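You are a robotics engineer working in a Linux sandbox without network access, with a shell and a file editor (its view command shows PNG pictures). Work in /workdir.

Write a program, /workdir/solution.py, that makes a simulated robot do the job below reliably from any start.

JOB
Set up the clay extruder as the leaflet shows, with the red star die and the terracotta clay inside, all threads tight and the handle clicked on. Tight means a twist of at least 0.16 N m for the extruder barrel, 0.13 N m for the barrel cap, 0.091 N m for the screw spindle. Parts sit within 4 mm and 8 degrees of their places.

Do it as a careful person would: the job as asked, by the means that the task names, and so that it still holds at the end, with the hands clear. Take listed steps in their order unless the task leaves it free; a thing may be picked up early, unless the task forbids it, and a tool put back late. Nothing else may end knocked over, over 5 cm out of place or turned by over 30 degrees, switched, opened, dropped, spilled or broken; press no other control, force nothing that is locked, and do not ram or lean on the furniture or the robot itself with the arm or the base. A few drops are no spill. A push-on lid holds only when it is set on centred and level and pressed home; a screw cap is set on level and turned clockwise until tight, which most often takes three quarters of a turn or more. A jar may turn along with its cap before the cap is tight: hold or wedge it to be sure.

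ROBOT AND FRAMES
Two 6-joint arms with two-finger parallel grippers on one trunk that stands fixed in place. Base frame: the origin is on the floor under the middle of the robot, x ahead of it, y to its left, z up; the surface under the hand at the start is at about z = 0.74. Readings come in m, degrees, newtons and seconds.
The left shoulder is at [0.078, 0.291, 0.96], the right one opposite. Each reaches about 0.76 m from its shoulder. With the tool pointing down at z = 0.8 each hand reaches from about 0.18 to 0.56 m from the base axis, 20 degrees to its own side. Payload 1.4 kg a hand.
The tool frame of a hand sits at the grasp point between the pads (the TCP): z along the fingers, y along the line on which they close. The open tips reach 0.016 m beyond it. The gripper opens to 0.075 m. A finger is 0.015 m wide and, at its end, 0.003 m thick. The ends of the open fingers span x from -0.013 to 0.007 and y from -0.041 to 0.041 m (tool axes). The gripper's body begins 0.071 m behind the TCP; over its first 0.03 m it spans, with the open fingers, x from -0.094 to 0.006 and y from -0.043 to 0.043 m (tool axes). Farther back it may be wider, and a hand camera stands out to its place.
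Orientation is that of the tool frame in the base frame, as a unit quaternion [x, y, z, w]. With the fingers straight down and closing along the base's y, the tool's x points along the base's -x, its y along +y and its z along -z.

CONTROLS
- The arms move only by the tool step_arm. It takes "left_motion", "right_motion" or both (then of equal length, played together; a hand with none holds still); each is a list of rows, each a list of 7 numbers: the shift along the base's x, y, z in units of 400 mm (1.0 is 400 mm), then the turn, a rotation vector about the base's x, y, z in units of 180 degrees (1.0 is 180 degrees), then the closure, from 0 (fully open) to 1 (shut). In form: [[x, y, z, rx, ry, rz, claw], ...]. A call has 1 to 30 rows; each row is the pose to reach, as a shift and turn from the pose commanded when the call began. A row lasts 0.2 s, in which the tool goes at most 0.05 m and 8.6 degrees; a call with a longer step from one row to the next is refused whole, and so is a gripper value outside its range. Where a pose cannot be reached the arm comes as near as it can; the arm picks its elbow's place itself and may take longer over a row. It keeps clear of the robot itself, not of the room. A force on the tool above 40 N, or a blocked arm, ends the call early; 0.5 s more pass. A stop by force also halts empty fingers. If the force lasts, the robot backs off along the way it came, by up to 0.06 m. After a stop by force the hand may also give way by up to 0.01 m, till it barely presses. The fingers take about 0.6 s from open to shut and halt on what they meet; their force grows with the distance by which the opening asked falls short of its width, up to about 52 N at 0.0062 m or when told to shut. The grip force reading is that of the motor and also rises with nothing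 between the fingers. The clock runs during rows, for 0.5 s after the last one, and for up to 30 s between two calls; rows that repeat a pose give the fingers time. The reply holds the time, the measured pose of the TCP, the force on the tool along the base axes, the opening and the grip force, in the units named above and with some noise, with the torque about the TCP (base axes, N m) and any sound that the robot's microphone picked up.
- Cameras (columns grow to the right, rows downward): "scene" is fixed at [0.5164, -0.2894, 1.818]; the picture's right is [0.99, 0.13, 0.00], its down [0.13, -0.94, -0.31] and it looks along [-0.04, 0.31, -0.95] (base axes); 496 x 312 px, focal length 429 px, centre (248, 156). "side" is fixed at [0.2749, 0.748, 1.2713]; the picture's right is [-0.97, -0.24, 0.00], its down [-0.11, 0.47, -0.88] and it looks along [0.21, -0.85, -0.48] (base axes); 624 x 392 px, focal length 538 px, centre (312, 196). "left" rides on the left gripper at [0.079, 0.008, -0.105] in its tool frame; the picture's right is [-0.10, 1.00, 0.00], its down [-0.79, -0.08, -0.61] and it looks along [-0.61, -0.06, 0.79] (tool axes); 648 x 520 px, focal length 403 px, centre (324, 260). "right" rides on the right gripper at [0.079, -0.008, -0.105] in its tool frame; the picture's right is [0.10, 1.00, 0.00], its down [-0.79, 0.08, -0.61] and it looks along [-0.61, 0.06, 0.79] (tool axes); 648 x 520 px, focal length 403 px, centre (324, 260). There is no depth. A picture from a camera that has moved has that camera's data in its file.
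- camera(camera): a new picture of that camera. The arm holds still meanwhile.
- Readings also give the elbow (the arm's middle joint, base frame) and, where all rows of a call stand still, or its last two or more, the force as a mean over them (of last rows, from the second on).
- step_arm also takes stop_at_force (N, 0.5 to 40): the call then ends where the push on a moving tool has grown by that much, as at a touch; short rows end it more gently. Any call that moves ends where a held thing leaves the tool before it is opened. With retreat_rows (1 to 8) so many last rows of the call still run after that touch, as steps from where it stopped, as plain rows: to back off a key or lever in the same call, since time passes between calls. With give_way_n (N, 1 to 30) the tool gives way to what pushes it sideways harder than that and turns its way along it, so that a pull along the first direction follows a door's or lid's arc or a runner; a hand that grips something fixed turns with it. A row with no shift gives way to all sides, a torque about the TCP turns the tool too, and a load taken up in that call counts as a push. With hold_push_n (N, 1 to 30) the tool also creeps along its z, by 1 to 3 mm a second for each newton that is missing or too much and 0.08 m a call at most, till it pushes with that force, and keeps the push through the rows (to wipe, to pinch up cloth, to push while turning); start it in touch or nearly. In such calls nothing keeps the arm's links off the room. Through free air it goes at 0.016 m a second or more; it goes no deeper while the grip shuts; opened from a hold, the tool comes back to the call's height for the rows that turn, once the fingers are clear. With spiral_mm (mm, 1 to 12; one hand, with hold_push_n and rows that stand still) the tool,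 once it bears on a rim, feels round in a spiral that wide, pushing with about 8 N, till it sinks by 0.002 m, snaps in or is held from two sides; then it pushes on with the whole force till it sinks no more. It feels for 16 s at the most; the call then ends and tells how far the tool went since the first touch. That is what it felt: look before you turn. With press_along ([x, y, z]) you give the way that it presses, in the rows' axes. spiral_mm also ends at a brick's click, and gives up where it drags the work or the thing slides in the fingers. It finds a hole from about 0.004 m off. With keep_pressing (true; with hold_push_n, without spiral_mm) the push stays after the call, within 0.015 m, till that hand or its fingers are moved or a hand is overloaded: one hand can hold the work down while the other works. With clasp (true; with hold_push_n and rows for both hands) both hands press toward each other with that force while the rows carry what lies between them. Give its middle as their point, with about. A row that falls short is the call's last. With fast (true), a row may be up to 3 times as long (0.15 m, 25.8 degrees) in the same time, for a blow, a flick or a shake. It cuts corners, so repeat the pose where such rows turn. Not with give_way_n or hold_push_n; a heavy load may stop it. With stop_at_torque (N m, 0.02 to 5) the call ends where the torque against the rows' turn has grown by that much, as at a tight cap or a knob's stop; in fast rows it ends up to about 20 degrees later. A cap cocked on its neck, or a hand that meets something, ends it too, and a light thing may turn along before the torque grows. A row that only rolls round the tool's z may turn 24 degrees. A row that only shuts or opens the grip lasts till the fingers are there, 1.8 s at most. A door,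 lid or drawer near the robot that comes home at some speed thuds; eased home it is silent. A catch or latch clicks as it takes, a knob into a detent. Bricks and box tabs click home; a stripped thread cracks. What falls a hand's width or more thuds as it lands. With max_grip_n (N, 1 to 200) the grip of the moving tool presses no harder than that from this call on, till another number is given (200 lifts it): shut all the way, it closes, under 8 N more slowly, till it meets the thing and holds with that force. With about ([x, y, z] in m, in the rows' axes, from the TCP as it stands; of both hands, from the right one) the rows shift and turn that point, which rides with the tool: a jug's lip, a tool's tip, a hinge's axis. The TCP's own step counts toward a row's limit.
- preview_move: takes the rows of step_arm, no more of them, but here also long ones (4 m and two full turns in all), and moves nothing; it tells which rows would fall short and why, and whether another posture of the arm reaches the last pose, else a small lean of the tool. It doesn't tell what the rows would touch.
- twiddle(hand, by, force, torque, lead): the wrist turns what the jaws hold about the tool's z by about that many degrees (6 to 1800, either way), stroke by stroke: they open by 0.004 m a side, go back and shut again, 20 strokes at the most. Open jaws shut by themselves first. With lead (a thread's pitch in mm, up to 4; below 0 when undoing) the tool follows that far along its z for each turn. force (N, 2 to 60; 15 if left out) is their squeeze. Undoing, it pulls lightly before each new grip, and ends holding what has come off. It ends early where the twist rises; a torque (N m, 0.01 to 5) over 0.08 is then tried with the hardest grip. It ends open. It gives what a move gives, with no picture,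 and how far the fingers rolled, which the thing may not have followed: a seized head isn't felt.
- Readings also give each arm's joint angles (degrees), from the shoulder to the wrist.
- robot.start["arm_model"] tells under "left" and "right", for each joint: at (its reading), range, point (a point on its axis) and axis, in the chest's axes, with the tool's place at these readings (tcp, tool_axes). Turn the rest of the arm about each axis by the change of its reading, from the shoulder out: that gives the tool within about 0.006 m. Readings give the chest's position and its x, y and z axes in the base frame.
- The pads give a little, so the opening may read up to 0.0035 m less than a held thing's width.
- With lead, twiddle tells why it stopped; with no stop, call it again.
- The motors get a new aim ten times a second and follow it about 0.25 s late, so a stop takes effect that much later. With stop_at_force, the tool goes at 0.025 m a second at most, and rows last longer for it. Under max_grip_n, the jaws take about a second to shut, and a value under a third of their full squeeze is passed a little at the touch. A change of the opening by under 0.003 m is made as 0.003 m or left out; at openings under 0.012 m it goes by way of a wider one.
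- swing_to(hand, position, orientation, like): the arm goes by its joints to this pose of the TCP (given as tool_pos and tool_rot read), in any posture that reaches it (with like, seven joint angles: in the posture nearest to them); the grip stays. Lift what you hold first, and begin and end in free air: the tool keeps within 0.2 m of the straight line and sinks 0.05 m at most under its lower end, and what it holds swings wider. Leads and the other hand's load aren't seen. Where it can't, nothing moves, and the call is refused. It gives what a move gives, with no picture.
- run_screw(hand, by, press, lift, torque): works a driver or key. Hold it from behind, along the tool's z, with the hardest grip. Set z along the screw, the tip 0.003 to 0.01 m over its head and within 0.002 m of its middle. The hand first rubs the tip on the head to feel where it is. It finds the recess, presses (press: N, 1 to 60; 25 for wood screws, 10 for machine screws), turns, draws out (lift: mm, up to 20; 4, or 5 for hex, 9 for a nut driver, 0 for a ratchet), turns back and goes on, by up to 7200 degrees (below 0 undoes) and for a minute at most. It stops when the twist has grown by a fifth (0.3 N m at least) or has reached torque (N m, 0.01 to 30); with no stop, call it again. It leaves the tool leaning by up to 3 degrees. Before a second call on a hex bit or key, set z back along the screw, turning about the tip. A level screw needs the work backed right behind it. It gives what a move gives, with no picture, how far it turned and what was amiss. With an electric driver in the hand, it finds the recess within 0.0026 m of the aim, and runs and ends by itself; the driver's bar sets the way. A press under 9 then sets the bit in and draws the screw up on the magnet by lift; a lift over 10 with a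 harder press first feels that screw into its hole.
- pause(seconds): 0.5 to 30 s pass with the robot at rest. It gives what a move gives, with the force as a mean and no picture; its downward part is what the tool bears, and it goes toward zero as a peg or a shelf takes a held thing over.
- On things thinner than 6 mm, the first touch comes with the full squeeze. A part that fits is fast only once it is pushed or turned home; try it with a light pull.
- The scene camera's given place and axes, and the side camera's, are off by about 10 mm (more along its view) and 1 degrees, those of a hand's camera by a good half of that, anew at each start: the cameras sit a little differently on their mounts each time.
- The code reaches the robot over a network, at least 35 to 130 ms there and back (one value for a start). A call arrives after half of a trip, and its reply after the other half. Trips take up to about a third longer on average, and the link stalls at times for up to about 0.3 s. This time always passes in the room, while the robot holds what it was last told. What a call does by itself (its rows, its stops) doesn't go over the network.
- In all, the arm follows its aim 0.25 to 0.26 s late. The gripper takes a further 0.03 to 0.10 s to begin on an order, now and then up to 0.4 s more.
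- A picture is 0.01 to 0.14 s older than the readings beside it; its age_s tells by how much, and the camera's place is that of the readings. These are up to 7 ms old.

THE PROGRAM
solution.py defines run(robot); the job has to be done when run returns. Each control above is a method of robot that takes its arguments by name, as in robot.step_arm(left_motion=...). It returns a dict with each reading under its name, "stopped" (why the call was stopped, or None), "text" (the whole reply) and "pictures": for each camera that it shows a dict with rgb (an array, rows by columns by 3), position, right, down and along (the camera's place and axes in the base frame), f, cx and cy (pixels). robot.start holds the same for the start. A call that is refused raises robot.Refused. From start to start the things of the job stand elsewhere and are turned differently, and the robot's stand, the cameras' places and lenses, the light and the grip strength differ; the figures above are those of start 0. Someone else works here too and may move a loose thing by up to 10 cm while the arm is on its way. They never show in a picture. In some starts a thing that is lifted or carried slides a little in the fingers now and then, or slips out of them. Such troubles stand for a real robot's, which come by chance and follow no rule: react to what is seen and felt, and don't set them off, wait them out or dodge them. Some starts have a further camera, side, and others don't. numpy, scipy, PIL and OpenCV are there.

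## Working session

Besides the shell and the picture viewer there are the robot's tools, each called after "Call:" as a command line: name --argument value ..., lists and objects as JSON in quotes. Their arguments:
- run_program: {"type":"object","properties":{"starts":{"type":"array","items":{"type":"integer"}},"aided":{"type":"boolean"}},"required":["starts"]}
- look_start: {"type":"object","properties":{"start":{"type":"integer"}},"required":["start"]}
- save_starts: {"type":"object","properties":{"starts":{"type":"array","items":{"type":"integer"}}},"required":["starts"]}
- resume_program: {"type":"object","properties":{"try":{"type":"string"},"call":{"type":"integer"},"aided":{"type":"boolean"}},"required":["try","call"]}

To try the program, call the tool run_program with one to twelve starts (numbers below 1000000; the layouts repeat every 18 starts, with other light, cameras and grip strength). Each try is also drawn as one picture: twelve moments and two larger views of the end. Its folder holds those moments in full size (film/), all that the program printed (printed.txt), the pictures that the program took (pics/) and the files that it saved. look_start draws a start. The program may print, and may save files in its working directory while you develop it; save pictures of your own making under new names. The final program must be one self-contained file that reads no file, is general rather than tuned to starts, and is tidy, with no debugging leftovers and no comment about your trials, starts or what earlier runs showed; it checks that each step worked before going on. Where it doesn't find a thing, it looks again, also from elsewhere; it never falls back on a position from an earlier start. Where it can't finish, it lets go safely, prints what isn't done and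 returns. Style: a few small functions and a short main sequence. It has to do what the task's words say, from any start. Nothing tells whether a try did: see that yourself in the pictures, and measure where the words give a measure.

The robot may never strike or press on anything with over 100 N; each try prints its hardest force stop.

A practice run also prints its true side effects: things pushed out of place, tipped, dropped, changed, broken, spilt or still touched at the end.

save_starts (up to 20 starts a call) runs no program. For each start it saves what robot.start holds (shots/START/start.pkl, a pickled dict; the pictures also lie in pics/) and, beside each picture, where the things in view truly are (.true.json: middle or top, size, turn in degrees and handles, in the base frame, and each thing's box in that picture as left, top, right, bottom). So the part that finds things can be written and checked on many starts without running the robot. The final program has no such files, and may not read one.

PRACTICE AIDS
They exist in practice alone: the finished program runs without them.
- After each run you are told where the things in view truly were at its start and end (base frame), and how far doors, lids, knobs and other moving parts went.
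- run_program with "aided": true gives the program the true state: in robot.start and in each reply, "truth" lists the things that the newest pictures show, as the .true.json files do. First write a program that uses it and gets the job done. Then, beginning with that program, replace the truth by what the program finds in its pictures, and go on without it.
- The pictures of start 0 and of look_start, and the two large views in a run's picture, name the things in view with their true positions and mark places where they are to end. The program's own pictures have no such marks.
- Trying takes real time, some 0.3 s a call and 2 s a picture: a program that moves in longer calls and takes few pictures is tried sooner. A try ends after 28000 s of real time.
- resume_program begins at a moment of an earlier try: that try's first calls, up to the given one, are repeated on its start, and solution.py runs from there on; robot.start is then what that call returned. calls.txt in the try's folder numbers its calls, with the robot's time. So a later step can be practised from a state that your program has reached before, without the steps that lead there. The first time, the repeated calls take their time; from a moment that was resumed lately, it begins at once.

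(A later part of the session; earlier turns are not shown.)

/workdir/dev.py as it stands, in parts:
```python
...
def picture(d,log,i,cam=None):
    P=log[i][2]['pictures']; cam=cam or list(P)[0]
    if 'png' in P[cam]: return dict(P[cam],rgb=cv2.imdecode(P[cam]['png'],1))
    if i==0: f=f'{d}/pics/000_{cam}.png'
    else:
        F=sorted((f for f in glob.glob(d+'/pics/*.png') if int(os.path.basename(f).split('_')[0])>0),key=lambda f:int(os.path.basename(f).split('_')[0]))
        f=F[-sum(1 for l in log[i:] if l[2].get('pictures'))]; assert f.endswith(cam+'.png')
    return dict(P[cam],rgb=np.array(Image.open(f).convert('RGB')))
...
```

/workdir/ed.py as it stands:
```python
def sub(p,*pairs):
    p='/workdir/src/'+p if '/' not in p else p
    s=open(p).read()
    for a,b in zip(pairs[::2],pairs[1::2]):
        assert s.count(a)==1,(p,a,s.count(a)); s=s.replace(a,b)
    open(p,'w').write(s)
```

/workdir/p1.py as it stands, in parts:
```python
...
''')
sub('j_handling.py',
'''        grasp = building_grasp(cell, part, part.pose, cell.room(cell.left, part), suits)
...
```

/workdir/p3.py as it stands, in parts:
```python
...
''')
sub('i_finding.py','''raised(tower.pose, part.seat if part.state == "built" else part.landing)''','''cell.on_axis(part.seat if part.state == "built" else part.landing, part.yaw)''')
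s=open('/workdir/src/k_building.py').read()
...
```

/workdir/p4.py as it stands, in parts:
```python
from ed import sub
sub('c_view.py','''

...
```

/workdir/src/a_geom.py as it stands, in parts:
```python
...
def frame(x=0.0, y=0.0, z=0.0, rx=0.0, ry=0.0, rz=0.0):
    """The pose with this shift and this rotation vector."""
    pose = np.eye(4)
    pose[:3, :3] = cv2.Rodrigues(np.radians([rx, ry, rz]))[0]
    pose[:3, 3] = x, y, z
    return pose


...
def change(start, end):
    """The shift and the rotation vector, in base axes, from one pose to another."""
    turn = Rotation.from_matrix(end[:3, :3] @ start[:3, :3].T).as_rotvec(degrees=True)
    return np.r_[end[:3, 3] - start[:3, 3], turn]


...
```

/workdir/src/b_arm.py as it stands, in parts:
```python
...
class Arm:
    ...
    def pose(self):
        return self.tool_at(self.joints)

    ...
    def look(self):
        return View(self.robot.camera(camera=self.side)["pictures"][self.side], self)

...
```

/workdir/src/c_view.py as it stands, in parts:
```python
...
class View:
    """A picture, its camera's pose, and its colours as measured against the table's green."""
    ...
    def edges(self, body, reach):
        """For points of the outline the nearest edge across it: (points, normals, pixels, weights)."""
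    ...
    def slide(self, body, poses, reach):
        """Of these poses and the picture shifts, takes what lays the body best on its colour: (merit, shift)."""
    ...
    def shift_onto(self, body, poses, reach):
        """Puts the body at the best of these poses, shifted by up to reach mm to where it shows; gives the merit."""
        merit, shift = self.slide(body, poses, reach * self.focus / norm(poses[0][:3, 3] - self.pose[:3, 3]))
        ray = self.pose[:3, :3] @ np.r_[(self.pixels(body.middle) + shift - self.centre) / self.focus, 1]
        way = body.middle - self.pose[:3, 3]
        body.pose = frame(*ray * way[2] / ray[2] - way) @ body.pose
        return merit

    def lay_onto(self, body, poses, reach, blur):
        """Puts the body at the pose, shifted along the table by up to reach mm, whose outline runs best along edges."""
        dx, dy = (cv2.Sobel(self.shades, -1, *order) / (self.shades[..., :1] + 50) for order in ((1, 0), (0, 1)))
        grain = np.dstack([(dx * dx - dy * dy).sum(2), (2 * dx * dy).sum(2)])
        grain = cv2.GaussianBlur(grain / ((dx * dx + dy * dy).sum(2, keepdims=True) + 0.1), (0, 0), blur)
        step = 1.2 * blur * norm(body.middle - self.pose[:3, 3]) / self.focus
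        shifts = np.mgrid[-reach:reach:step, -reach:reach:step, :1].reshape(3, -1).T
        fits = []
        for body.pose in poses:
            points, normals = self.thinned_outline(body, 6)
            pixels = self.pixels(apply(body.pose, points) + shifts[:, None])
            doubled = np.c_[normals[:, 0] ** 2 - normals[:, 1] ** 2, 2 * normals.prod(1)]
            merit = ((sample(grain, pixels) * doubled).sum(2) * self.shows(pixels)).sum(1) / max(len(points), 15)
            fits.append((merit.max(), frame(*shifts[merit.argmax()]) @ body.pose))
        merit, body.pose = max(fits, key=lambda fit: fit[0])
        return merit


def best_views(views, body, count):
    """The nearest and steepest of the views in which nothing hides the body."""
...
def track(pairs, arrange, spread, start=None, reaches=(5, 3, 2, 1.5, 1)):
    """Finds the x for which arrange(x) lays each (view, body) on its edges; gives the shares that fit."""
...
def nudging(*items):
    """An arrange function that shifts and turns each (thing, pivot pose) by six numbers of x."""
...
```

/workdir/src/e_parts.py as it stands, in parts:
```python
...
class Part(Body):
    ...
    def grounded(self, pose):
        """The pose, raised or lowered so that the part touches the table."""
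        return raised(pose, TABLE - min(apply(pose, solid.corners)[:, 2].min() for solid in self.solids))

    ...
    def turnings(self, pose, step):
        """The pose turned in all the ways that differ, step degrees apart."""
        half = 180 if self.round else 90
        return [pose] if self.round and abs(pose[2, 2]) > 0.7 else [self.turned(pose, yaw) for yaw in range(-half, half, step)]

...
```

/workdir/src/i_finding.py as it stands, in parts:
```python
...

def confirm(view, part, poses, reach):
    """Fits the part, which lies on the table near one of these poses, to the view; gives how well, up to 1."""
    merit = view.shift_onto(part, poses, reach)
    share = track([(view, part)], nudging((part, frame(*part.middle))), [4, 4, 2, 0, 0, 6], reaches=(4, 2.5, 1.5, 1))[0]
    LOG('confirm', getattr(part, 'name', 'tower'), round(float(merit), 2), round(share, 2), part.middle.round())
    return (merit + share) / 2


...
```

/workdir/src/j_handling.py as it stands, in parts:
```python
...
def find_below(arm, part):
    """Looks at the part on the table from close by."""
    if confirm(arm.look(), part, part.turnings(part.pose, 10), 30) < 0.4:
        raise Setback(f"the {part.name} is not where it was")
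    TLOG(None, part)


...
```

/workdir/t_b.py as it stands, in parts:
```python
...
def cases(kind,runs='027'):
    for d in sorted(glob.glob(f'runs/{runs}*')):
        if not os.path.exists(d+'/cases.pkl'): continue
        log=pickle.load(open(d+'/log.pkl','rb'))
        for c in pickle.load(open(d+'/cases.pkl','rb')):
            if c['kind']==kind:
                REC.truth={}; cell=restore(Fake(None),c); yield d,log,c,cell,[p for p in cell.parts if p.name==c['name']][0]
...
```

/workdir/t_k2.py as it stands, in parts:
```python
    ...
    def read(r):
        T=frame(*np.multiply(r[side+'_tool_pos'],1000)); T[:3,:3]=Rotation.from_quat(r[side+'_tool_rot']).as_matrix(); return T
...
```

```bash
cd /workdir; cat t_b.py; echo ------; cat t_b2.py; echo -----; cat collect.py; echo -----; cat dev.py; echo ----; cat sim.py; echo ----; cat lg.sh; cat two.sh; cat ed.py
```

```text
"""find_below on the recorded cases"""
exec(open('dev.py').read())
import time
exec(open('e5.py').read())
class R: truth={}; n=0
REC=R(); LOUD=False
def cases(kind,runs='027'):
    for d in sorted(glob.glob(f'runs/{runs}*')):
        if not os.path.exists(d+'/cases.pkl'): continue
        log=pickle.load(open(d+'/log.pkl','rb'))
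        for c in pickle.load(open(d+'/cases.pkl','rb')):
            if c['kind']==kind:
                REC.truth={}; cell=restore(Fake(None),c); yield d,log,c,cell,[p for p in cell.parts if p.name==c['name']][0]
if __name__=='__main__':
  for d,log,c,cell,p in cases('below'):
    if p.name not in sys.argv[1:]: continue
    a=getattr(cell,c['side']); pic=picture(d,log,c['n']+1); a.look=lambda:View(pic,a); p0=p.pose; LINES.clear(); t0=time.time()
    try: find_below(a,p); ok='ok '
    except Setback: ok='BAD'
    print(d[-3:],c['n'],c['side'][0],ok,[l.split(p.name)[1].strip() for l in LINES if 'TRUTH' not in l],change(p0,p.pose)[[0,1,2,5]].round(1),f'{time.time()-t0:.1f}s')
------
exec(open('t_b.py').read().split("if __name__")[0])
ims=[]
for d,log,c,cell,p in cases('below'):
    if p.name not in sys.argv[1:]: continue
    a=getattr(cell,c['side']); v=View(picture(d,log,c['n']+1),a); p0=p.grounded(p.pose); t0=time.time(); out=[]
    for mode in 0,1:
        p.pose=p0
        if mode: m=v.lay_onto(p,p.turnings(p0,6),25,4)
        else: m=v.shift_onto(p,p.turnings(p0,10),30)
        s=track([(v,p)],nudging((p,frame(*p.middle))),[4,4,2,0,0,6],reaches=(6,4,2.5,1.5,1))[0]
        out.append(f'{m:.2f} {s:.2f} {change(p0,p.pose)[[0,1,2,5]].round(1)}')
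    if s<.62: ims.append(overlay(v,[p],2,25))
    print(d[-3:],c['n'],p.name[:3],' | '.join(out),f'{time.time()-t0:.1f}s')
if ims: mont(ims[:10],'o.png',5)
-----
"""replays a run with its own solution.py and records the state at each vision step: python3 collect.py run..."""
import sys,pickle,copy,os,glob,numpy as np
import dev
for run_ in sys.argv[1:]:
    d=dev.rundir(run_); G={'__name__':'sol'}; exec(compile(open(d+'/solution.py').read(),'solution.py','exec'),G); cases=[]; cells=[]
    ci=G['Cell'].__init__
    def init(s,r,ci=ci): ci(s,r); cells.append(s)
    G['Cell'].__init__=init
    def snap(kind,part,**k):
        c=cells[0]
        cases.append(copy.deepcopy(dict(kind=kind,n=G['REC'].n,name=part.name,arms=[{a:v for a,v in x.__dict__.items() if a not in('robot','reply')} for x in (c.left,c.right)],
            parts=[(p.pose,p.held,p.state,p.origin,p.holder and p.holder.side) for p in c.parts],tower=c.tower.pose,truth=G['REC'].truth,**k)))
    def wrap(name,f):
        g=G[name]
        def h(*a,**k): f(*a,**k); return g(*a,**k)
        G[name]=h
    wrap('find_below',lambda arm,part:snap('below',part,side=arm.side))
    wrap('find_in_hand',lambda part,view:snap('hand',part,side=part.holder.side,joints=view.joints))
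    wrap('gauge',lambda cell,part:snap('gauge',part))
    wrap('measure',lambda cell,part,height,*a:snap('measure',part,height=height))
    try: G['run'](dev.Replay(d))
    except dev.Done as e: print(e)
    pickle.dump(cases,open(d+'/cases.pkl','wb')); print(run_,len(cases),G['REC'].n,flush=True)
-----
"""dev loader: execs the source modules into this namespace"""
import glob,pickle,sys,os
for _f in sorted(glob.glob('/workdir/src/[a-w]_*.py')): exec(compile(open(_f).read(),_f,'exec'))
from zoom import zoom
from mont import mont
np.set_printoptions(precision=2,suppress=True,linewidth=200)
class Fake:
    def __init__(s,start): s.start=start
def start(n): return pickle.load(open(f'/workdir/shots/{n}/start.pkl','rb'))
def overlay(v,bodies,k=3,pad=25,reach=1):
    pts=[];allp=[]
    for b in bodies:
        e=v.edges(b,reach); u=v.pixels(e[0],b.pose); ok=(abs(v.misses(b,e))<1)&(e[3]>.2)
        pts+=[(u[ok],(255,255,0)),(u[~ok],(255,0,0))]; allp.append(u)
    u=np.vstack(allp)
    if not len(u): u=np.array([[200,200],[300,300.]])
    return zoom(v.rgb,(*(u.min(0)-pad),*(u.max(0)+pad)),k,pts,flip=v.arm is not None)
exec(compile(open('/workdir/src/x_dev.py').read(),'x_dev','exec')); LOUD=True
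from PIL import Image
def rundir(n): return sorted(glob.glob(f'/workdir/runs/{n}*'))[-1] if not os.path.isdir(str(n)) else n
def load(n):
    d=rundir(n); return d,pickle.load(open(d+'/log.pkl','rb'))
def picture(d,log,i,cam=None):
    P=log[i][2]['pictures']; cam=cam or list(P)[0]
    if 'png' in P[cam]: return dict(P[cam],rgb=cv2.imdecode(P[cam]['png'],1))
    if i==0: f=f'{d}/pics/000_{cam}.png'
    else:
        F=sorted((f for f in glob.glob(d+'/pics/*.png') if int(os.path.basename(f).split('_')[0])>0),key=lambda f:int(os.path.basename(f).split('_')[0]))
        f=F[-sum(1 for l in log[i:] if l[2].get('pictures'))]; assert f.endswith(cam+'.png')
    return dict(P[cam],rgb=np.array(Image.open(f).convert('RGB')))
class Done(BaseException): pass
class Replay:
    replay=True
    class Refused(Exception): pass
    def __init__(s,n,until=10**9):
        s.d,s.log=load(n); s.i=0; s.until=until; s.start=s.get(0)
    def get(s,i):
        r=dict(s.log[i][2])
        if 'refused' in r: raise s.Refused(r['refused'])
        if r.get('pictures'): r['pictures']={c:picture(s.d,s.log,i,c) for c in r['pictures']}
        return r
    def __getattr__(s,name):
        def call(**k):
            s.i+=1
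            if s.i>=len(s.log) or s.i>s.until: raise Done('end')
            if s.log[s.i][0]!=name: raise Done(f'diverged at {s.i}: {name} vs {s.log[s.i][0]}')
            return s.get(s.i)
        return call
----
"""crude stand-in robot for catching program errors: python3 sim.py layout [files]"""
import sys,pickle,json,glob,os,numpy as np,cv2,time
G={'__name__':'sol'}; exec(compile(open(os.environ.get('SOL','/workdir/solution.py')).read(),'solution.py','exec'),G); globals().update({k:v for k,v in G.items() if not k.startswith('__')})
NAMES=dict(die='star die',barrel='extruder barrel',clay='terracotta clay roll',piston='brass piston',cap='barrel cap',spindle='screw spindle',handle='tee handle')
STANDS={**{k:(510,50) for k in(0,4,16)},1:(560,50),7:(510,100),2:(510,250),15:(510,250),**{k:(510,150) for k in(3,10,11,12,13,14)},5:(460,300),8:(460,300),6:(510,100),17:(510,100),9:(560,100)}
COL=dict(die=(130,30,25),barrel=(120,122,118),clay=(150,70,35),piston=(120,95,35),cap=(45,45,42),spindle=(125,125,120),handle=(190,145,30))
G['fit_mount']=lambda v:True
ARMS={}; _i=Arm.__init__
def init(s,robot,side): _i(s,robot,side); ARMS[side]=s
Arm.__init__=init
class Sim:
    class Refused(Exception): pass
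    def __init__(s,n):
        st=pickle.load(open(f'/workdir/shots/{n}/start.pkl','rb')); s.T={}; s.st=st; s.t=0; s.calls=0; s.pics=0
        for f in glob.glob(f'/workdir/shots/{n}/pics/*.true.json'): s.T.update({t['name']:t for t in json.load(open(f))['things']})
        s.stand=Body(STAND,frame(*STANDS[n%18],TABLE)); s.parts=kit(); s.turn={}
        for p in s.parts:
            t=s.T[NAMES[p.name]]; p.pose=frame(*np.array(t['centre'])*1000,rz=t['yaw'])@{'barrel':frame(ry=95),'spindle':frame(ry=-90)}.get(p.name,np.eye(4))@frame(z=-p.height/2)
        s.other=[(Body([box(-np.array(t['size'])*500,np.array(t['size'])*500)],frame(*np.array(t['centre'])*1000,rz=t['yaw'])),(170,130,85) if 'block' in k else (30,60,130)) for k,t in s.T.items() if k not in NAMES.values() and 'extruder' not in k]
        s.q={a:np.delete(st[a+'_joint angles'],2) for a in('left','right')}; s.sg=dict(left=1,right=-1)
        s.cmd={a:links(s.sg[a],s.q[a])[-1] for a in s.q}; s.gap=dict(left=75,right=75); s.held={}; s.mz=0
        s.mount={a:inv(s.cmd[a])@camera_pose(st['pictures'][a]) for a in s.q}
        s.start=dict(s.reply(),pictures={c:s.shot(c) for c in st['pictures']})
    def tool(s,a): return links(s.sg[a],s.q[a])[-1]
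    def truth(s):
        T=dict(s.T)
        for p in s.parts:
            up=p.pose[2,2]>.7; v=p.pose[:3,0] if up else p.pose[:3,2]*(1 if p.name=='barrel' else -1)
            T[NAMES[p.name]]=dict(name=NAMES[p.name],centre=list(p.middle/1000),yaw=round(math.degrees(math.atan2(v[1],v[0]))),tilt=0 if up else 90,size=s.T[NAMES[p.name]]['size'])
        T['extruder stand']=dict(name='extruder stand',centre=list((s.stand.pose[:3,3]+(2.5,0,33))/1000),yaw=-90,tilt=0,size=[.13,.105,.066]); return list(T.values())
    def reply(s,text='',stopped=None):
        r=dict(t=round(s.t,1),text=text,stopped=stopped,truth=s.truth())
        for a in s.q:
            P=s.tool(a); r.update({a+'_tool_pos':list(P[:3,3]/1000),a+'_tool_rot':list(Rotation.from_matrix(P[:3,:3]).as_quat()),a+'_force':[0,0,0],a+'_moment':[0,0,s.mz],a+'_finger_gap':s.gap[a]/1000,a+'_gripper_force':0,a+'_joint angles':list(np.insert(s.q[a],2,0))})
        return r
    def shot(s,c):
        p=dict(s.st['pictures'][c]); h,w=p['rgb'].shape[:2]; P=s.tool(c)@s.mount[c] if c in s.q else camera_pose(p)
        im=np.zeros((h*2,w*2,3),np.uint8); im[:]=(62,92,72); I=inv(P); S=[]
        bodies=[(s.stand,(150,145,125))]+[(q,COL[q.name]) for q in s.parts]+s.other+[(Fingers(s.tool(a),s.gap[a]),(30,28,25)) for a in s.q]
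        for b,col in bodies:
            for k,so in enumerate(b.solids):
                v=apply(I@b.pose,so.corners)
                if v[:,2].min()>10: S.append((np.linalg.norm(v.mean(0)),v,np.array(col)*(1-.13*(k%3))))
        for _,v,col in sorted(S,key=lambda x:-x[0]):
            u=((v[:,:2]/v[:,2:]*p['f']+(p['cx'],p['cy']))*2-.5)*16
            cv2.fillConvexPoly(im,cv2.convexHull(np.clip(u,-1e6,1e6).astype(np.int32)),col.tolist(),cv2.LINE_8,4)
        p.update(rgb=cv2.resize(im,(w,h),interpolation=cv2.INTER_AREA),position=list(P[:3,3]/1000),right=list(P[:3,0]),down=list(P[:3,1]),along=list(P[:3,2])); return p
    def camera(s,camera): s.pics+=1; return dict(pictures={camera:s.shot(camera)},truth=s.truth())
    def pause(s,seconds): s.t+=seconds; return s.reply()
    def swing_to(s,hand,**k): s.cmd[hand]=s.tool(hand); return s.reply()
    def step_arm(s,left_motion=None,right_motion=None,**o):
        a='left' if left_motion else 'right'; rows=left_motion or right_motion; c0=s.cmd[a]; last=np.zeros(6); s.calls+=1; text=''
        assert 0<len(rows)<=30; json.dumps([rows,o]); s.t+=.6+.2*len(rows); load=ARMS[a].load if a in ARMS else 0; q0=s.q[a]; h0=heading(s.tool(a))
        for row in rows:
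            d=np.array(row[:6])*[400,400,400,180,180,180]
            if norm((d-last)[:3])>50 or norm(change(frame(*last),frame(*d))[3:])>8.6 or not 0<=row[6]<=1: raise s.Refused('step')
            last=d; s.cmd[a]=changed(c0,d); q=angles(s.sg[a],s.cmd[a]); gap=75*(1-row[6])
            if a in s.held and gap>s.gap[a]+1:
                p,_=s.held.pop(a); s.t+=.5
                if norm(p.pose[:2,3]-s.stand.pose[:2,3])<8:
                    p.pose=frame(*s.stand.pose[:3,3]+(0,0,max(p.seat,p.landing-s.turn.get(p.name,0)/360*p.thread.lead) if p.thread else p.seat),rz=heading(p.pose))
                else: p.pose=raised(p.pose,TABLE-apply(p.pose,np.vstack([x.corners for x in p.solids]))[:,2].min())
            if a not in s.held:
                if gap<1 and s.gap[a]>1:
                    s.t+=1; h0=heading(s.tool(a))
                    for p in s.parts:
                        if norm(apply(p.pose,p.points)-apply(s.tool(a),(0,0,9)),axis=1).min()<3 and p.name not in('die','clay','piston')[:3*(norm(p.pose[:2,3]-s.stand.pose[:2,3])<8)]: s.held[a]=(p,inv(s.tool(a))@p.pose); gap=p.width-1
                s.gap[a]=gap
            on=a in s.held and np.any(load)
            if not on or row is rows[-1]: s.q[a]=np.clip(s.q[a],q-load-SAG-FRICTION,q-load-SAG+FRICTION)
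            if (s.q[a]<JOINT_LOW-3).any() or (s.q[a]>JOINT_HIGH+3).any(): text='out of reach'
            if a in s.held: s.held[a][0].pose=s.tool(a)@s.held[a][1]
        s.mz=0
        if a in s.held and norm(s.held[a][0].pose[:2,3]-s.stand.pose[:2,3])<8 and np.any(load):
            p=s.held[a][0]; s.turn[p.name]=s.turn.get(p.name,0)+h0-heading(s.tool(a)); s.mz=.15+.5*(s.turn[p.name]>360/p.thread.lead*(p.landing-p.seat) if p.thread else 0)
            if p.name=='handle' and norm(load)>4: text='heard: snap'
        return s.reply(text)
if __name__=='__main__':
    os.makedirs('/tmp/sim',exist_ok=True); os.chdir('/tmp/sim'); t0=time.time(); r=Sim(int(sys.argv[1])); G['run'](r)
    os.system(f'cp lines.txt lines{sys.argv[1]}.txt')
    print('layout',sys.argv[1],'calls',r.calls,'pics',r.pics,'sim',round(r.t),'real',round(time.time()-t0),[(p.name[:3],*(p.pose[:3,3]-r.stand.pose[:3,3]).round().astype(int).tolist()) for p in r.parts])
----
#!/bin/bash
# lg.sh run [from-call] : log without the joint chatter
d=$(ls -d /workdir/runs/$1* | tail -1)
awk -v n=${2:-0} '{k=$1; gsub(/[\[\]]/,"",k); if (k ~ /^[0-9]+$/) c=k+0; if (c>=n) print}' $d/lines.txt | grep -v -E "${3:- missed |clutter|stand view}" | sed -E 's/np\.float64//g; s/  +/ /g; s/\[ /[/g' | cut -c1-${W:-230}
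#!/bin/bash
# two.sh script : runs on the 18 layouts in two processes
python3 $1 0 1 2 3 4 5 6 7 8 > /tmp/o1 2>&1 &  python3 $1 9 10 11 12 13 14 15 16 17 > /tmp/o2 2>&1; wait; cat /tmp/o1 /tmp/o2
def sub(p,*pairs):
    p='/workdir/src/'+p if '/' not in p else p
    s=open(p).read()
    for a,b in zip(pairs[::2],pairs[1::2]):
        assert s.count(a)==1,(p,a,s.count(a)); s=s.replace(a,b)
    open(p,'w').write(s)
```

```bash
cd /workdir; export OMP_NUM_THREADS=1; cat > t_b4.py <<'EOF'
exec(open('t_b.py').read().split("if __name__")[0])
for d,log,c,cell,p in cases('below'):
    if p.name not in sys.argv[1:]: continue
    a=getattr(cell,c['side']); v=View(picture(d,log,c['n']+1),a); p0=p.grounded(p.pose); t0=time.time(); out=[]
    for mode in 0,1,2:
        p.pose=p0
        if mode==1: v.lay_onto(p,p.turnings(p0,6),25,4)
        elif mode==0: v.shift_onto(p,p.turnings(p0,10),30)
        s=track([(v,p)],nudging((p,frame(*p.middle))),[4,4,1,0,0,6],reaches=(6,4,2.5,1.5,1))[0]
        m=v.slide(p,[p.pose],1)[0]
        out.append(f'{m:.2f} {s:.2f} {change(p0,p.pose)[[0,1,2,5]].round(1)}')
    print(d[-3:],c['n'],p.name[:3],' | '.join(out),f'{time.time()-t0:.1f}s')
EOF
(python3 t_b4.py spindle barrel > /tmp/o1 2>&1 & python3 t_b4.py die clay piston cap handle > /tmp/o2 2>&1; wait; cat /tmp/o1 /tmp/o2 | sed -E 's/  +/ /g; s/\[ /[/g')
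```

```text
108 86 bar 0.48 0.88 [1.2 -4.6 -2. -0.4] | 0.48 0.88 [1.2 -4.6 -2. -0.4] | 0.47 0.84 [0.9 -4.7 -1.8 -0.8] 1.6s
108 101 bar 0.73 0.88 [2. -0.8 -1.2 -0.8] | 0.73 0.88 [2. -0.8 -1.2 -0.8] | 0.73 0.88 [2. -0.8 -1.2 -0.8] 1.7s
108 103 bar 0.77 0.83 [-3.6 1.8 -2. 0.2] | 0.77 0.83 [-3.6 1.8 -2. 0.2] | 0.77 0.83 [-3.6 1.8 -2. 0.2] 1.3s
108 480 spi 0.63 0.59 [-4.5 2.2 -0.3 -0.5] | 0.63 0.56 [-4.2 2.4 -0.8 -0.3] | 0.59 0.57 [-3.6 1.9 -1. -1.1] 0.8s
108 498 spi 0.56 0.67 [-6.2 -2.9 0.2 1.8] | 0.58 0.64 [-6.6 -2. 1.5 1. ] | 0.54 0.36 [-1.6 -1.4 -0.4 1. ] 0.8s
108 500 spi 0.49 0.76 [1.1 -0.1 1.6 0.6] | 0.30 0.51 [-13.6 0.7 -0.2 -0.4] | 0.49 0.72 [1.1 -0.1 1.6 0.6] 0.9s
108 513 spi 0.57 0.71 [5.9 -5.8 2.2 0.6] | 0.57 0.70 [5.9 -5.7 2.2 0.6] | 0.00 0.34 [1.5 0.9 -0. -0.1] 0.9s
108 515 spi 0.55 0.77 [1.2 -0.2 1.9 -0.2] | 0.55 0.78 [1.3 -0.4 1.9 0.1] | 0.55 0.77 [1.3 -0.5 2.1 0.1] 0.9s
108 531 spi 0.51 0.68 [0.9 -1. 1.4 0.5] | 0.51 0.68 [0.9 -1. 1.4 0.5] | 0.51 0.68 [0.9 -1. 1.4 0.5] 0.9s
108 533 spi 0.48 0.75 [1.1 0.4 1.1 0.6] | 0.51 0.71 [0.2 1.3 1.5 -0.6] | 0.50 0.70 [0.4 1.1 1.5 -0.3] 0.8s
108 547 spi 0.55 0.58 [2.7 2.1 -1. 0.3] | 0.55 0.67 [1.8 2.2 0.1 -0.3] | 0.54 0.69 [1. 2. 1.3 -0.4] 0.9s
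108 549 spi 0.57 0.56 [-1.9 -0.8 -0.9 -0.2] | 0.56 0.77 [-3.6 -2.8 2.8 0.6] | 0.57 0.56 [-1.9 -0.8 -0.9 -0.2] 0.9s
108 567 spi 0.50 0.66 [-2.9 -5.6 0.3 0.5] | 0.50 0.63 [-3.4 -4.8 0.4 -0.3] | 0.46 0.42 [1.1 -0.9 0.3 0.9] 0.9s
108 569 spi 0.48 0.52 [0.9 1.1 -1.4 0.6] | 0.49 0.75 [-1.2 0.3 1.9 0.3] | 0.48 0.70 [-0.6 -0. 1.4 0.7] 0.9s
108 587 spi 0.56 0.76 [-1.5 2.9 2. -0.4] | 0.56 0.72 [-1.4 2.9 2. -0.4] | 0.56 0.77 [-1.7 1.9 3.1 0.1] 0.9s
108 615 spi 0.61 0.68 [0.9 1.1 -0.2 2.2] | 0.61 0.71 [0.5 0.6 1.3 2.4] | 0.61 0.75 [0.5 0.3 1.5 2.6] 0.9s
109 86 bar 0.59 0.83 [2.4 -1.1 -1.1 0.1] | 0.59 0.85 [2.3 -1.1 -1.1 0.1] | 0.59 0.83 [2.4 -1.1 -1.1 0.1] 1.0s
109 123 bar 0.62 0.74 [2.6 0.7 -0. 0.2] | 0.62 0.73 [2.7 0.7 -0.1 0.3] | 0.62 0.74 [2.6 0.7 -0. 0.2] 0.9s
109 138 bar 0.65 0.70 [12.9 -18.7 -1. -5. ] | 0.65 0.69 [12.9 -18.9 -0.9 -5.4] | 0.07 0.18 [1.3 -1.5 -0.2 -1.5] 0.8s
109 141 bar 0.74 0.86 [-0.8 0.1 -1.1 -0.8] | 0.74 0.88 [-0.8 0.2 -1.1 -0.8] | 0.74 0.86 [-0.8 0.1 -1.1 -0.8] 0.8s
109 380 spi 0.56 0.80 [0.9 -6.2 -2.6 0.9] | 0.56 0.82 [0.9 -6.2 -2.6 0.9] | 0.24 0.20 [1.2 0.5 0.5 0.2] 1.4s
109 411 spi 0.43 0.17 [-20.2 -10.5 -0. 0.3] | 0.20 0.31 [50.8 60.8 -0.6 -148.8] | 0.10 0.16 [-1.6 -0.2 -0.1 0. ] 1.5s
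109 413 spi 0.51 0.78 [14.4 4. -0.2 2.3] | 0.51 0.75 [14.6 4. -0.2 2.5] | 0.42 0.62 [3. -2.7 -0.5 2.3] 1.6s
109 438 spi 0.60 0.71 [3.8 -2.2 -2.7 0.7] | 0.59 0.74 [4.1 -1.9 -2.8 0.6] | 0.51 0.61 [0.7 2. -2.3 -4.1] 1.5s
109 457 spi 0.83 0.79 [-8.8 -7.5 -1. 2.7] | 0.51 0.30 [24.8 -58.1 -0.2 66.4] | 0.57 0.08 [1.4 -0.1 0.1 -0.6] 1.2s
109 459 spi 0.53 0.15 [3.4 2.5 -1. -3.5] | 0.57 0.74 [-3.1 2.4 3.6 -2.4] | 0.55 0.52 [0. 2.5 -0.8 -2.2] 1.1s
109 494 spi 0.30 0.25 [45.6 -33.4 0. 160.2] | 0.34 0.61 [47.1 -35.3 0.8 159.5] | 0.01 0.11 [-1.1 -3. -0.1 2.6] 1.0s
109 519 spi 0.60 0.57 [-1.6 -1.6 0.3 0.1] | 0.60 0.58 [-1.8 -1.8 0.4 0.3] | 0.60 0.61 [-1.5 -1.4 0.3 -0.2] 0.9s
110 88 bar 0.71 0.89 [0.9 3. 0.4 -0.8] | 0.71 0.89 [0.8 3. 0.4 -0.8] | 0.68 0.55 [-2.7 0.1 1.8 -0.3] 1.4s
110 103 bar 0.83 0.53 [13.7 2.7 2.8 -4.3] | 0.83 0.78 [13. 1.2 1. -3.9] | 0.51 0.27 [-0.3 1. 1.8 4.4] 1.7s
110 105 bar 0.81 0.76 [-2.6 -2.3 1.3 3.2] | 0.81 0.74 [-2.7 -2.3 1.2 3.2] | 0.81 0.76 [-2.6 -2.3 1.3 3.2] 1.5s
110 471 spi 0.56 0.52 [-0.4 -0.3 -0. -0.3] | 0.55 0.77 [-1.7 -0.5 1.5 -0.1] | 0.55 0.75 [-1.7 -0.5 1.5 -0.2] 1.7s
111 88 bar 0.55 0.77 [0.1 0.7 0.7 0. ] | 0.55 0.78 [0.1 0.7 0.7 0. ] | 0.55 0.77 [0.1 0.7 0.7 0. ] 1.3s
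111 104 bar 0.68 0.84 [3.8 -3.2 0.6 -0.8] | 0.68 0.84 [3.7 -3.2 0.5 -0.8] | 0.68 0.84 [3.7 -3.2 0.6 -0.7] 1.2s
111 107 bar 0.78 0.88 [-3.4 -4.3 -0.1 0. ] | 0.78 0.90 [-3.5 -4.2 -0. 0.1] | 0.78 0.87 [-3.4 -4.2 -0.1 0.1] 1.2s
111 469 spi 0.56 0.70 [1. 0.5 0.7 0.9] | 0.56 0.68 [1. 0.5 0.7 0.8] | 0.56 0.70 [1. 0.5 0.7 0.9] 1.4s
112 86 bar 0.70 0.79 [-1.4 -0.2 -1.5 -0.1] | 0.68 0.61 [-4.2 -4.3 1.3 -0.2] | 0.70 0.79 [-1.4 -0.2 -1.5 -0.1] 1.6s
112 103 bar 0.65 0.96 [-3.5 -1. -0.3 0.8] | 0.65 0.96 [-3.5 -1. -0.3 0.8] | 0.65 0.95 [-3.5 -0.9 -0.3 0.7] 1.5s
112 105 bar 0.64 0.76 [-1.6 1.9 1.2 0. ] | 0.64 0.77 [-1.5 2. 1.2 -0.1] | 0.64 0.75 [-1.5 2. 1.1 -0. ] 1.5s
113 87 bar 0.74 0.69 [2.4 0. 0.5 -0. ] | 0.74 0.69 [2.4 0. 0.5 -0. ] | 0.74 0.69 [2.4 0. 0.5 -0. ] 1.3s
113 117 bar 0.63 0.78 [4.3 0.3 -0.2 -0.3] | 0.63 0.80 [4.3 0.3 -0.2 -0.3] | 0.63 0.80 [4.3 0.3 -0.3 -0.3] 1.6s
113 131 bar 0.70 0.80 [-1.8 -0.5 -0.7 -0.8] | 0.70 0.81 [-1.8 -0.5 -0.7 -0.8] | 0.70 0.80 [-1.8 -0.5 -0.7 -0.8] 1.4s
113 158 bar 0.78 0.82 [2. -2.6 -2. -0.2] | 0.78 0.81 [2. -2.6 -2. -0.2] | 0.78 0.82 [2. -2.6 -2. -0.2] 1.3s
113 383 spi 0.70 0.68 [-0.6 -2.7 -0.2 0.8] | 0.70 0.75 [-0.6 -2.7 -0.2 0.9] | 0.70 0.68 [-0.6 -2.7 -0.2 0.8] 1.3s
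108 59 die 0.76 1.00 [0.7 -2.4 -1.7 0.9] | 0.76 1.00 [0.8 -2.4 -1.8 -1.6] | 0.76 1.00 [0.7 -2.4 -1.7 -1.5] 0.3s
108 196 cla 0.79 0.97 [-0.1 -4.7 -2.3 3. ] | 0.79 0.97 [-0. -4.8 -2.4 1.9] | 0.79 0.95 [-0.1 -4.7 -2.3 1.5] 0.3s
108 228 pis 0.75 0.95 [1.5 -1.7 -0.1 -1.5] | 0.75 0.90 [1.4 -1.7 -0. 2.6] | 0.75 0.95 [1.3 -1.6 0.1 -0.8] 0.3s
108 258 cap 0.73 0.95 [-2.4 1.4 -1.4 1. ] | 0.73 0.98 [-2.4 1.4 -1.4 0.8] | 0.73 0.98 [-2.4 1.4 -1.4 0. ] 0.4s
108 275 cap 0.74 0.98 [0.1 0. -0.5 -0.1] | 0.73 0.98 [0.1 -0. -0.4 0.1] | 0.74 0.98 [0.1 0. -0.5 -0.1] 0.3s
108 277 cap 0.64 0.95 [0.7 0.6 -0.7 -0.9] | 0.64 0.94 [0.7 0.7 -0.7 -0.8] | 0.64 0.95 [0.7 0.6 -0.7 -0.9] 0.3s
108 291 cap 0.68 0.98 [-0.9 0.8 0.2 1.7] | 0.68 0.98 [-0.8 0.8 0.2 0.6] | 0.68 0.98 [-0.9 0.8 0.2 1.7] 0.4s
108 293 cap 0.66 0.90 [0.5 0.3 0.3 -0.6] | 0.66 0.91 [0.5 0.3 0.3 -1.2] | 0.66 0.89 [0.5 0.3 0.4 -0.4] 0.3s
108 308 cap 0.63 0.98 [-0.9 -1.8 -0.3 0.1] | 0.63 0.98 [-0.9 -1.8 -0.3 0.4] | 0.63 0.98 [-0.9 -1.8 -0.3 0.1] 0.4s
108 310 cap 0.61 0.95 [-0.3 0.2 -0.5 0.1] | 0.61 0.97 [-0.3 0.2 -0.5 0.1] | 0.61 0.95 [-0.3 0.2 -0.5 0.1] 0.3s
108 323 cap 0.64 0.92 [1.2 2.4 -0.4 -0.3] | 0.64 0.89 [1.2 2.4 -0.4 -1. ] | 0.65 0.89 [1.2 2.4 -0.4 -1.8] 0.3s
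108 325 cap 0.67 0.93 [-1.2 1.1 0. -0.8] | 0.67 0.94 [-1.2 1.1 0. -1. ] | 0.67 0.94 [-1.2 1.1 -0. 2.2] 0.4s
108 342 cap 0.67 0.95 [-1.8 0.2 0.5 -1.6] | 0.67 0.94 [-1.7 0.2 0.5 0.7] | 0.67 0.95 [-1.8 0.2 0.5 -1.6] 0.3s
108 344 cap 0.65 0.94 [0.3 0.8 0.4 -0.5] | 0.65 0.95 [0.3 0.8 0.4 -0.4] | 0.65 0.93 [0.3 0.8 0.5 -0.9] 0.3s
108 361 cap 0.65 0.91 [1.7 -0.4 -0.4 2.2] | 0.65 0.94 [1.7 -0.4 -0.4 2.8] | 0.65 0.90 [1.7 -0.4 -0.4 1.9] 0.4s
108 389 cap 0.74 0.98 [0.4 -1.4 -0.7 -0.8] | 0.74 0.98 [0.4 -1.5 -0.8 0.8] | 0.74 0.98 [0.4 -1.4 -0.7 -0.8] 0.4s
108 711 han 0.81 0.84 [0.9 0.1 -0.3 0.2] | 0.81 0.84 [0.9 0.1 -0.3 0.2] | 0.81 0.84 [0.9 0.1 -0.3 0.2] 0.9s
109 59 die 0.87 1.00 [0.2 -1.8 0.7 -0.6] | 0.87 1.00 [0.2 -1.8 0.6 -0.4] | 0.87 1.00 [0.2 -1.8 0.7 -0.6] 0.3s
109 232 cla 0.73 0.88 [2.4 -5.1 -2. -0.6] | 0.73 0.88 [2.4 -5.1 -2. -0.5] | 0.73 0.88 [2.4 -5.1 -2. -0.7] 0.3s
109 260 pis 0.74 0.95 [0.1 -4.4 -1.5 -1.2] | 0.74 0.95 [0.2 -4.4 -1.7 1.1] | 0.74 0.92 [0.2 -4.4 -1.6 -0.3] 0.3s
109 293 cap 0.69 0.97 [-1.4 0.2 0.4 2. ] | 0.69 0.97 [-1.4 0.2 0.4 1.3] | 0.69 0.97 [-1.4 0.2 0.4 2. ] 0.4s
109 619 han 0.86 0.82 [3.1 1.2 0.6 0.2] | 0.86 0.82 [3.4 1.8 0.9 0.2] | 0.86 0.82 [3.1 1.3 0.6 0.2] 1.0s
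109 653 han 0.81 0.84 [-2.6 -4.3 1.6 -0.3] | 0.81 0.84 [-2.6 -4.4 1.5 -0.3] | 0.81 0.84 [-2.5 -4.1 1.7 -0.2] 1.0s
110 59 die 0.84 1.00 [0.5 -1.7 -0.6 -0.6] | 0.84 1.00 [0.5 -1.8 -0.6 -0.2] | 0.84 1.00 [0.5 -1.7 -0.6 -0.6] 0.4s
110 195 cla 0.86 0.82 [1.5 0.1 -0.8 -0.7] | 0.86 0.80 [1.6 0.1 -0.9 0.4] | 0.86 0.82 [1.5 0.1 -0.8 -0.7] 0.3s
110 225 pis 0.62 0.93 [0.9 -3.9 -0.6 -1.1] | 0.62 0.94 [1. -3.9 -0.7 -1.1] | 0.62 0.93 [1. -3.9 -0.7 -1. ] 0.4s
110 258 cap 0.70 0.99 [-2.2 0.2 -3.5 0.6] | 0.70 0.98 [-2.2 0.2 -3.5 -1.5] | 0.70 0.99 [-2.2 0.2 -3.5 0.7] 0.3s
110 275 cap 0.77 0.99 [2.4 1.8 -0.6 -0.8] | 0.77 0.99 [2.4 1.8 -0.6 3.4] | 0.77 0.99 [2.4 1.8 -0.6 -0.8] 0.3s
110 277 cap 0.68 0.98 [-0.8 2.6 -1.1 -0.4] | 0.68 0.98 [-0.8 2.6 -1.1 -0.3] | 0.68 0.99 [-0.8 2.6 -1.1 -0.3] 0.3s
110 290 cap 0.66 0.99 [2.2 2.9 -0.4 0.6] | 0.66 0.98 [2.2 2.9 -0.4 0.9] | 0.66 0.99 [2.2 3. -0.4 -0.8] 0.3s
110 292 cap 0.73 0.99 [-1.3 0. -0.1 -0.1] | 0.73 0.99 [-1.3 0. -0.1 -0. ] | 0.73 0.99 [-1.3 0. -0.1 -0.1] 0.3s
110 310 cap 0.74 1.00 [0.2 0.2 -1.3 -0.2] | 0.74 1.00 [0.2 0.2 -1.3 0.4] | 0.74 1.00 [0.2 0.2 -1.3 -0.2] 0.3s
110 312 cap 0.71 0.96 [-0.8 0.2 -1. 1.2] | 0.71 0.96 [-0.8 0.2 -1.1 0.5] | 0.71 0.96 [-0.8 0.2 -1. 1.2] 0.3s
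110 325 cap 0.69 0.98 [3. 3. -0.6 0.1] | 0.69 0.99 [3. 3. -0.6 0.2] | 0.69 0.98 [3. 3. -0.5 1.2] 0.3s
110 327 cap 0.71 0.98 [1.5 -0.9 -0.3 -0.7] | 0.71 0.98 [1.5 -0.9 -0.3 -0.7] | 0.71 0.99 [1.5 -0.9 -0.2 0. ] 0.3s
110 340 cap 0.74 0.97 [0.8 1.9 -0.3 0.9] | 0.74 0.98 [0.8 1.9 -0.3 1. ] | 0.74 0.98 [0.8 1.8 -0.2 1.4] 0.3s
110 342 cap 0.75 1.00 [0.1 -0.2 -0.1 1.6] | 0.75 0.99 [0.1 -0.2 -0.1 1.2] | 0.75 1.00 [0.1 -0.2 -0.1 1.6] 0.3s
110 357 cap 0.75 0.98 [0.2 -1.5 -1.3 -1.1] | 0.75 0.99 [0.2 -1.5 -1.3 2. ] | 0.75 0.98 [0.2 -1.5 -1.3 -1.1] 0.3s
110 385 cap 0.75 0.98 [-1.2 -0.1 1.2 2.1] | 0.75 0.99 [-1.2 -0.1 1.2 1.7] | 0.75 0.98 [-1.2 -0.1 1.2 2.1] 0.4s
110 572 han 0.84 0.82 [-3.3 0.5 0.9 0. ] | 0.84 0.82 [-3.3 0.5 0.9 0. ] | 0.84 0.82 [-3.3 0.5 0.9 0.1] 1.0s
111 59 die 0.73 1.00 [0.2 -0.6 0. 0.1] | 0.73 1.00 [0.2 -0.6 0.1 0.3] | 0.73 1.00 [0.2 -0.6 0. 0.1] 0.3s
111 194 cla 0.78 0.91 [3.5 -3. -0.4 -0. ] | 0.78 0.91 [3.4 -3. -0.4 -0.1] | 0.78 0.91 [3.4 -3. -0.4 -0.2] 0.3s
111 223 pis 0.71 0.97 [-1. -4.3 -2.3 -0.3] | 0.71 0.98 [-1. -4.2 -2.3 0.2] | 0.71 0.98 [-0.9 -4.1 -2.3 -0. ] 0.3s
111 241 pis 0.85 0.98 [1.3 -3.7 0.4 -0.4] | 0.84 0.98 [1.4 -3.6 0.3 -0.4] | 0.84 0.98 [1.5 -3.4 0.2 -0.4] 0.3s
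111 243 pis 0.63 0.87 [-0. 4.4 0.6 1.8] | 0.64 0.97 [-0. 4.4 0.6 -0.1] | 0.64 0.87 [-0.1 4.4 0.6 3.3] 0.3s
111 258 pis 0.69 0.95 [-2.3 -2. 0.6 -1.1] | 0.69 0.95 [-2.3 -2. 0.6 -0.5] | 0.69 0.95 [-2.3 -2. 0.6 -1.1] 0.3s
111 260 pis 0.67 0.93 [0.7 -2. 0.3 0.9] | 0.67 0.92 [0.7 -2. 0.3 0.1] | 0.67 0.93 [0.7 -2. 0.3 0.5] 0.3s
111 277 pis 0.70 0.93 [1. 2.9 0.6 -5.3] | 0.70 0.95 [1. 2.8 0.8 -3.8] | 0.70 0.93 [0.9 2.8 0.9 -3. ] 0.3s
111 279 pis 0.71 0.95 [1.3 1.2 0.7 -0.1] | 0.71 0.95 [1.3 1.2 0.7 0.1] | 0.71 0.95 [1.3 1.2 0.7 -0.1] 0.3s
111 295 pis 0.75 1.00 [-3.3 -5.6 -0.1 -1.8] | 0.75 0.98 [-3.3 -5.5 -0.2 -1.7] | 0.77 0.61 [-2. -4.6 -0.8 0.2] 0.3s
111 297 pis 0.69 0.95 [1.8 0.1 0.4 -0.3] | 0.69 0.95 [1.7 0.1 0.4 0.4] | 0.69 0.95 [1.8 0.1 0.4 -0.3] 0.3s
111 311 pis 0.72 0.95 [0. 0.1 0.5 1.4] | 0.72 0.94 [0. 0.2 0.5 1.4] | 0.72 0.95 [0. 0.1 0.5 1.4] 0.3s
111 313 pis 0.70 0.98 [-1.6 1. 0.5 -0.5] | 0.70 0.92 [-1.6 1. 0.4 -0.2] | 0.70 0.94 [-1.6 1.1 0.5 0.1] 0.3s
111 328 pis 0.73 0.97 [3. 4.5 0.3 0.6] | 0.73 0.97 [2.9 4.5 0.3 0.4] | 0.73 0.96 [2.9 4.4 0.3 1.1] 0.3s
111 356 pis 0.74 0.96 [1.2 1.4 -0.2 0.1] | 0.74 0.93 [1.2 1.4 -0.2 -0.1] | 0.74 0.95 [1.2 1.4 -0.2 0.2] 0.3s
111 384 cap 0.74 1.00 [-0.6 0.4 0.9 0.6] | 0.74 1.00 [-0.6 0.4 0.9 0.6] | 0.74 1.00 [-0.6 0.4 0.9 0.6] 0.4s
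111 568 han 0.83 0.91 [-2.1 -4.1 2.8 -0.5] | 0.74 0.67 [-8.2 -9.7 -1.6 -0. ] | 0.65 0.17 [0.7 -1. 0.6 -0.9] 0.8s
112 59 die 0.78 1.00 [-0.1 -0.6 -0.5 1.5] | 0.78 1.00 [-0.2 -0.6 -0.5 1.6] | 0.78 1.00 [-0.1 -0.6 -0.5 1.5] 0.3s
112 203 cla 0.79 0.90 [-1.7 -2.3 -1.9 1.8] | 0.79 0.90 [-1.7 -2.3 -1.9 1.6] | 0.79 0.89 [-1.8 -2.3 -1.9 1.2] 0.3s
112 234 pis 0.70 0.95 [1.4 -0.4 -1. 1.3] | 0.70 0.95 [1.4 -0.4 -1. 0.8] | 0.70 0.95 [1.4 -0.4 -1. 1.3] 0.4s
112 261 cap 0.77 0.98 [1.3 -3.5 4.6 -0.5] | 0.77 0.98 [1.3 -3.5 4.6 -0.3] | 0.41 0.23 [0.3 -1.7 -1.2 -3.3] 0.2s
113 59 die 0.79 1.00 [0.1 -1.4 -0.4 -0.2] | 0.79 1.00 [0.1 -1.4 -0.4 -0.6] | 0.79 1.00 [0.1 -1.4 -0.4 -0.2] 0.2s
113 242 cla 0.85 0.95 [1.4 -2.4 -0.5 0.1] | 0.85 0.95 [1.4 -2.4 -0.4 0.2] | 0.85 0.93 [1.4 -2.4 -0.4 -0.2] 0.2s
113 269 pis 0.77 0.92 [1.8 -2.3 0.4 -0.1] | 0.77 0.92 [1.8 -2.3 0.4 0. ] | 0.77 0.92 [1.7 -2.2 0.5 -0.5] 0.2s
113 300 cap 0.80 0.98 [-0.5 -7.6 2.5 -0.8] | 0.80 0.98 [-0.5 -7.6 2.5 -0.8] | 0.46 0.23 [0.3 -2.6 0.1 0. ] 0.2s
113 484 han 0.82 0.85 [-4.1 -2.3 3. -0.3] | 0.82 0.85 [-4.1 -2.3 3. -0.3] | 0.81 0.55 [-4. -1.8 3.1 -1. ] 0.6s
```

```bash
cd /workdir; export OMP_NUM_THREADS=1; cat t_s5.py; echo ----; cat t_s6.py; python3 - <<'EOF'
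from ed import sub
sub('c_view.py','def lay_onto(self, body, poses, reach, blur):','def lay_onto(self, body, poses, reach, blur=4):',
 'step = 1.2 * blur * norm(body.middle - self.pose[:3, 3]) / self.focus','step = 1.2 * blur * norm(poses[0][:3, 3] - self.pose[:3, 3]) / self.focus',
 '''        merit, body.pose = max(fits, key=lambda fit: fit[0])
        return merit


def best_views''','''        body.pose = max(fits, key=lambda fit: fit[0])[1]


def best_views''')
sub('i_finding.py','''def confirm(view, part, poses, reach):
    """Fits the part, which lies on the table near one of these poses, to the view; gives how well, up to 1."""
    merit = view.shift_onto(part, poses, reach)
    share = track([(view, part)], nudging((part, frame(*part.middle))), [4, 4, 2, 0, 0, 6], reaches=(4, 2.5, 1.5, 1))[0]
''','''def confirm(view, part, poses, reach, search=View.shift_onto):
    """Fits the part, which lies on the table near one of these poses, to the view; gives how well, up to 1."""
    search(view, part, poses, reach)
    share = track([(view, part)], nudging((part, frame(*part.middle))), [4, 4, 1.2, 0, 0, 6], reaches=(5, 3.5, 2.5, 1.5, 1))[0]
    merit = view.slide(part, [part.pose], 1)[0]
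''')
sub('j_handling.py','''    """Looks at the part on the table from close by."""
    if confirm(arm.look(), part, part.turnings(part.pose, 10), 30) < 0.4:
''','''    """Looks at the part on the table from close by, going by its colour and by its edges."""
    view, poses = arm.look(), part.turnings(part.grounded(part.pose), 7)
    fits = [(confirm(view, part, poses, 28, search), part.pose) for search in (View.shift_onto, View.lay_onto)]
    merit, part.pose = max(fits, key=lambda fit: fit[0])
    if merit < 0.42:
''')
EOF
```

```text
"""cache calibrated survey views of the setup runs"""
import dev,time
from dev import *
dev.LOUD=False
OUT=pickle.load(open('sights.pkl','rb'))
for n in map(int,sys.argv[1:]):
    d,log=load(OUT[n]['dir']); t0=time.time(); dev.LINES.clear()
    st=dict(log[0][2],pictures={c:picture(d,log,0,c) for c in ('left','right')}); cell=Cell(Fake(st)); L,R=cell.left,cell.right; A=dict(left=L,right=R)
    for a in (L,R): fit_mount(View(st['pictures'][a.side],a))
    P={s:[picture(d,log,i) for i,l in enumerate(log) if l[0]=='camera' and l[1]['camera']==s] for s in A}
    V=dict(left=[View(p,L) for p in P['left'][:4]],right=[View(p,R) for p in P['right'][:2]])
    dev.views_round=lambda arm,t:(View(p,arm) for p in P[arm.side][len(V[arm.side]):])
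    stand=Body(STAND,find_stand(V['left']),CREAM)
    try: calibrate(L,stand,V['left'],[40,40,8]); calibrate(R,stand,V['right'],[.01]*3)
    except Setback as e: print(e)
    print(n,round(time.time()-t0),'s',' '.join(l.split()[-1] for l in dev.LINES if 'stand view' in l),[l.split()[3:5] for l in dev.LINES if 'calibrated' in l],change(OUT[n]['stand'],stand.pose)[[0,1,5]],flush=True)
    for a in (L,R): a.robot=None; a.reply=None
    pickle.dump(dict(arms=A and {s:a.__dict__ for s,a in A.items()},pics=[(s,p) for s in A for p in P[s][:len(V[s])]],stand=stand.pose,true_stand=OUT[n]['stand'],truth=OUT[n]['truth']),open(f'v/survey{n}.pkl','wb'))
----
import dev,time
from dev import *
dev.LOUD=False
exec(open('e5.py').read().split('def TLOG')[0])
def survey_of(n):
    global TRUTH
    S=pickle.load(open(f'v/survey{n}.pkl','rb')); cell=Cell(Fake(start(0))); TRUTH=S['truth'].get
    for a in (cell.left,cell.right): a.__dict__.update(S['arms'][a.side])
    cell.tower.pose=S['stand']; views=[View(p,getattr(cell,s)) for s,p in S['pics']]
    return cell,views,S['stand']@inv(S['true_stand']),S
if __name__=='__main__':
  for n in map(int,sys.argv[1:]):
    cell,views,F,S=survey_of(n); known=[cell.tower]; out=[]; t0=time.time()
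    for v in views: v.screens=v.screens+[cell.tower]
    for p in sorted(cell.parts,key=lambda p:-len(p.points)):
        dev.LINES.clear(); p.pose=find_part(views,p,known); tp=F@true_pose(p); ms=eval(dev.LINES[-1].split(p.name)[1])
        if p.pose is None: out.append(f'{p.name[:3]} NONE {ms[:2]} true {tp[:2,3].round()}'); continue
        known.append(p); e=p.middle-apply(tp,(0,0,p.height/2))
        k=0 if not p.round else 2; ang=math.degrees(math.acos(min(1,abs(p.pose[:3,k]@tp[:3,k]) if k==0 else p.pose[:3,k]@tp[:3,k])))
        out.append(f"{p.name[:3]} {ms[0][0]}/{ms[1][0] if len(ms)>1 else 0} {norm(e):.0f}"+(f" a{ang:.0f}" if ang>1 else '')+('!!!' if norm(e)>14 or ang>20 else ''))
    print(n,' | '.join(out),round(time.time()-t0),'s',flush=True)
```

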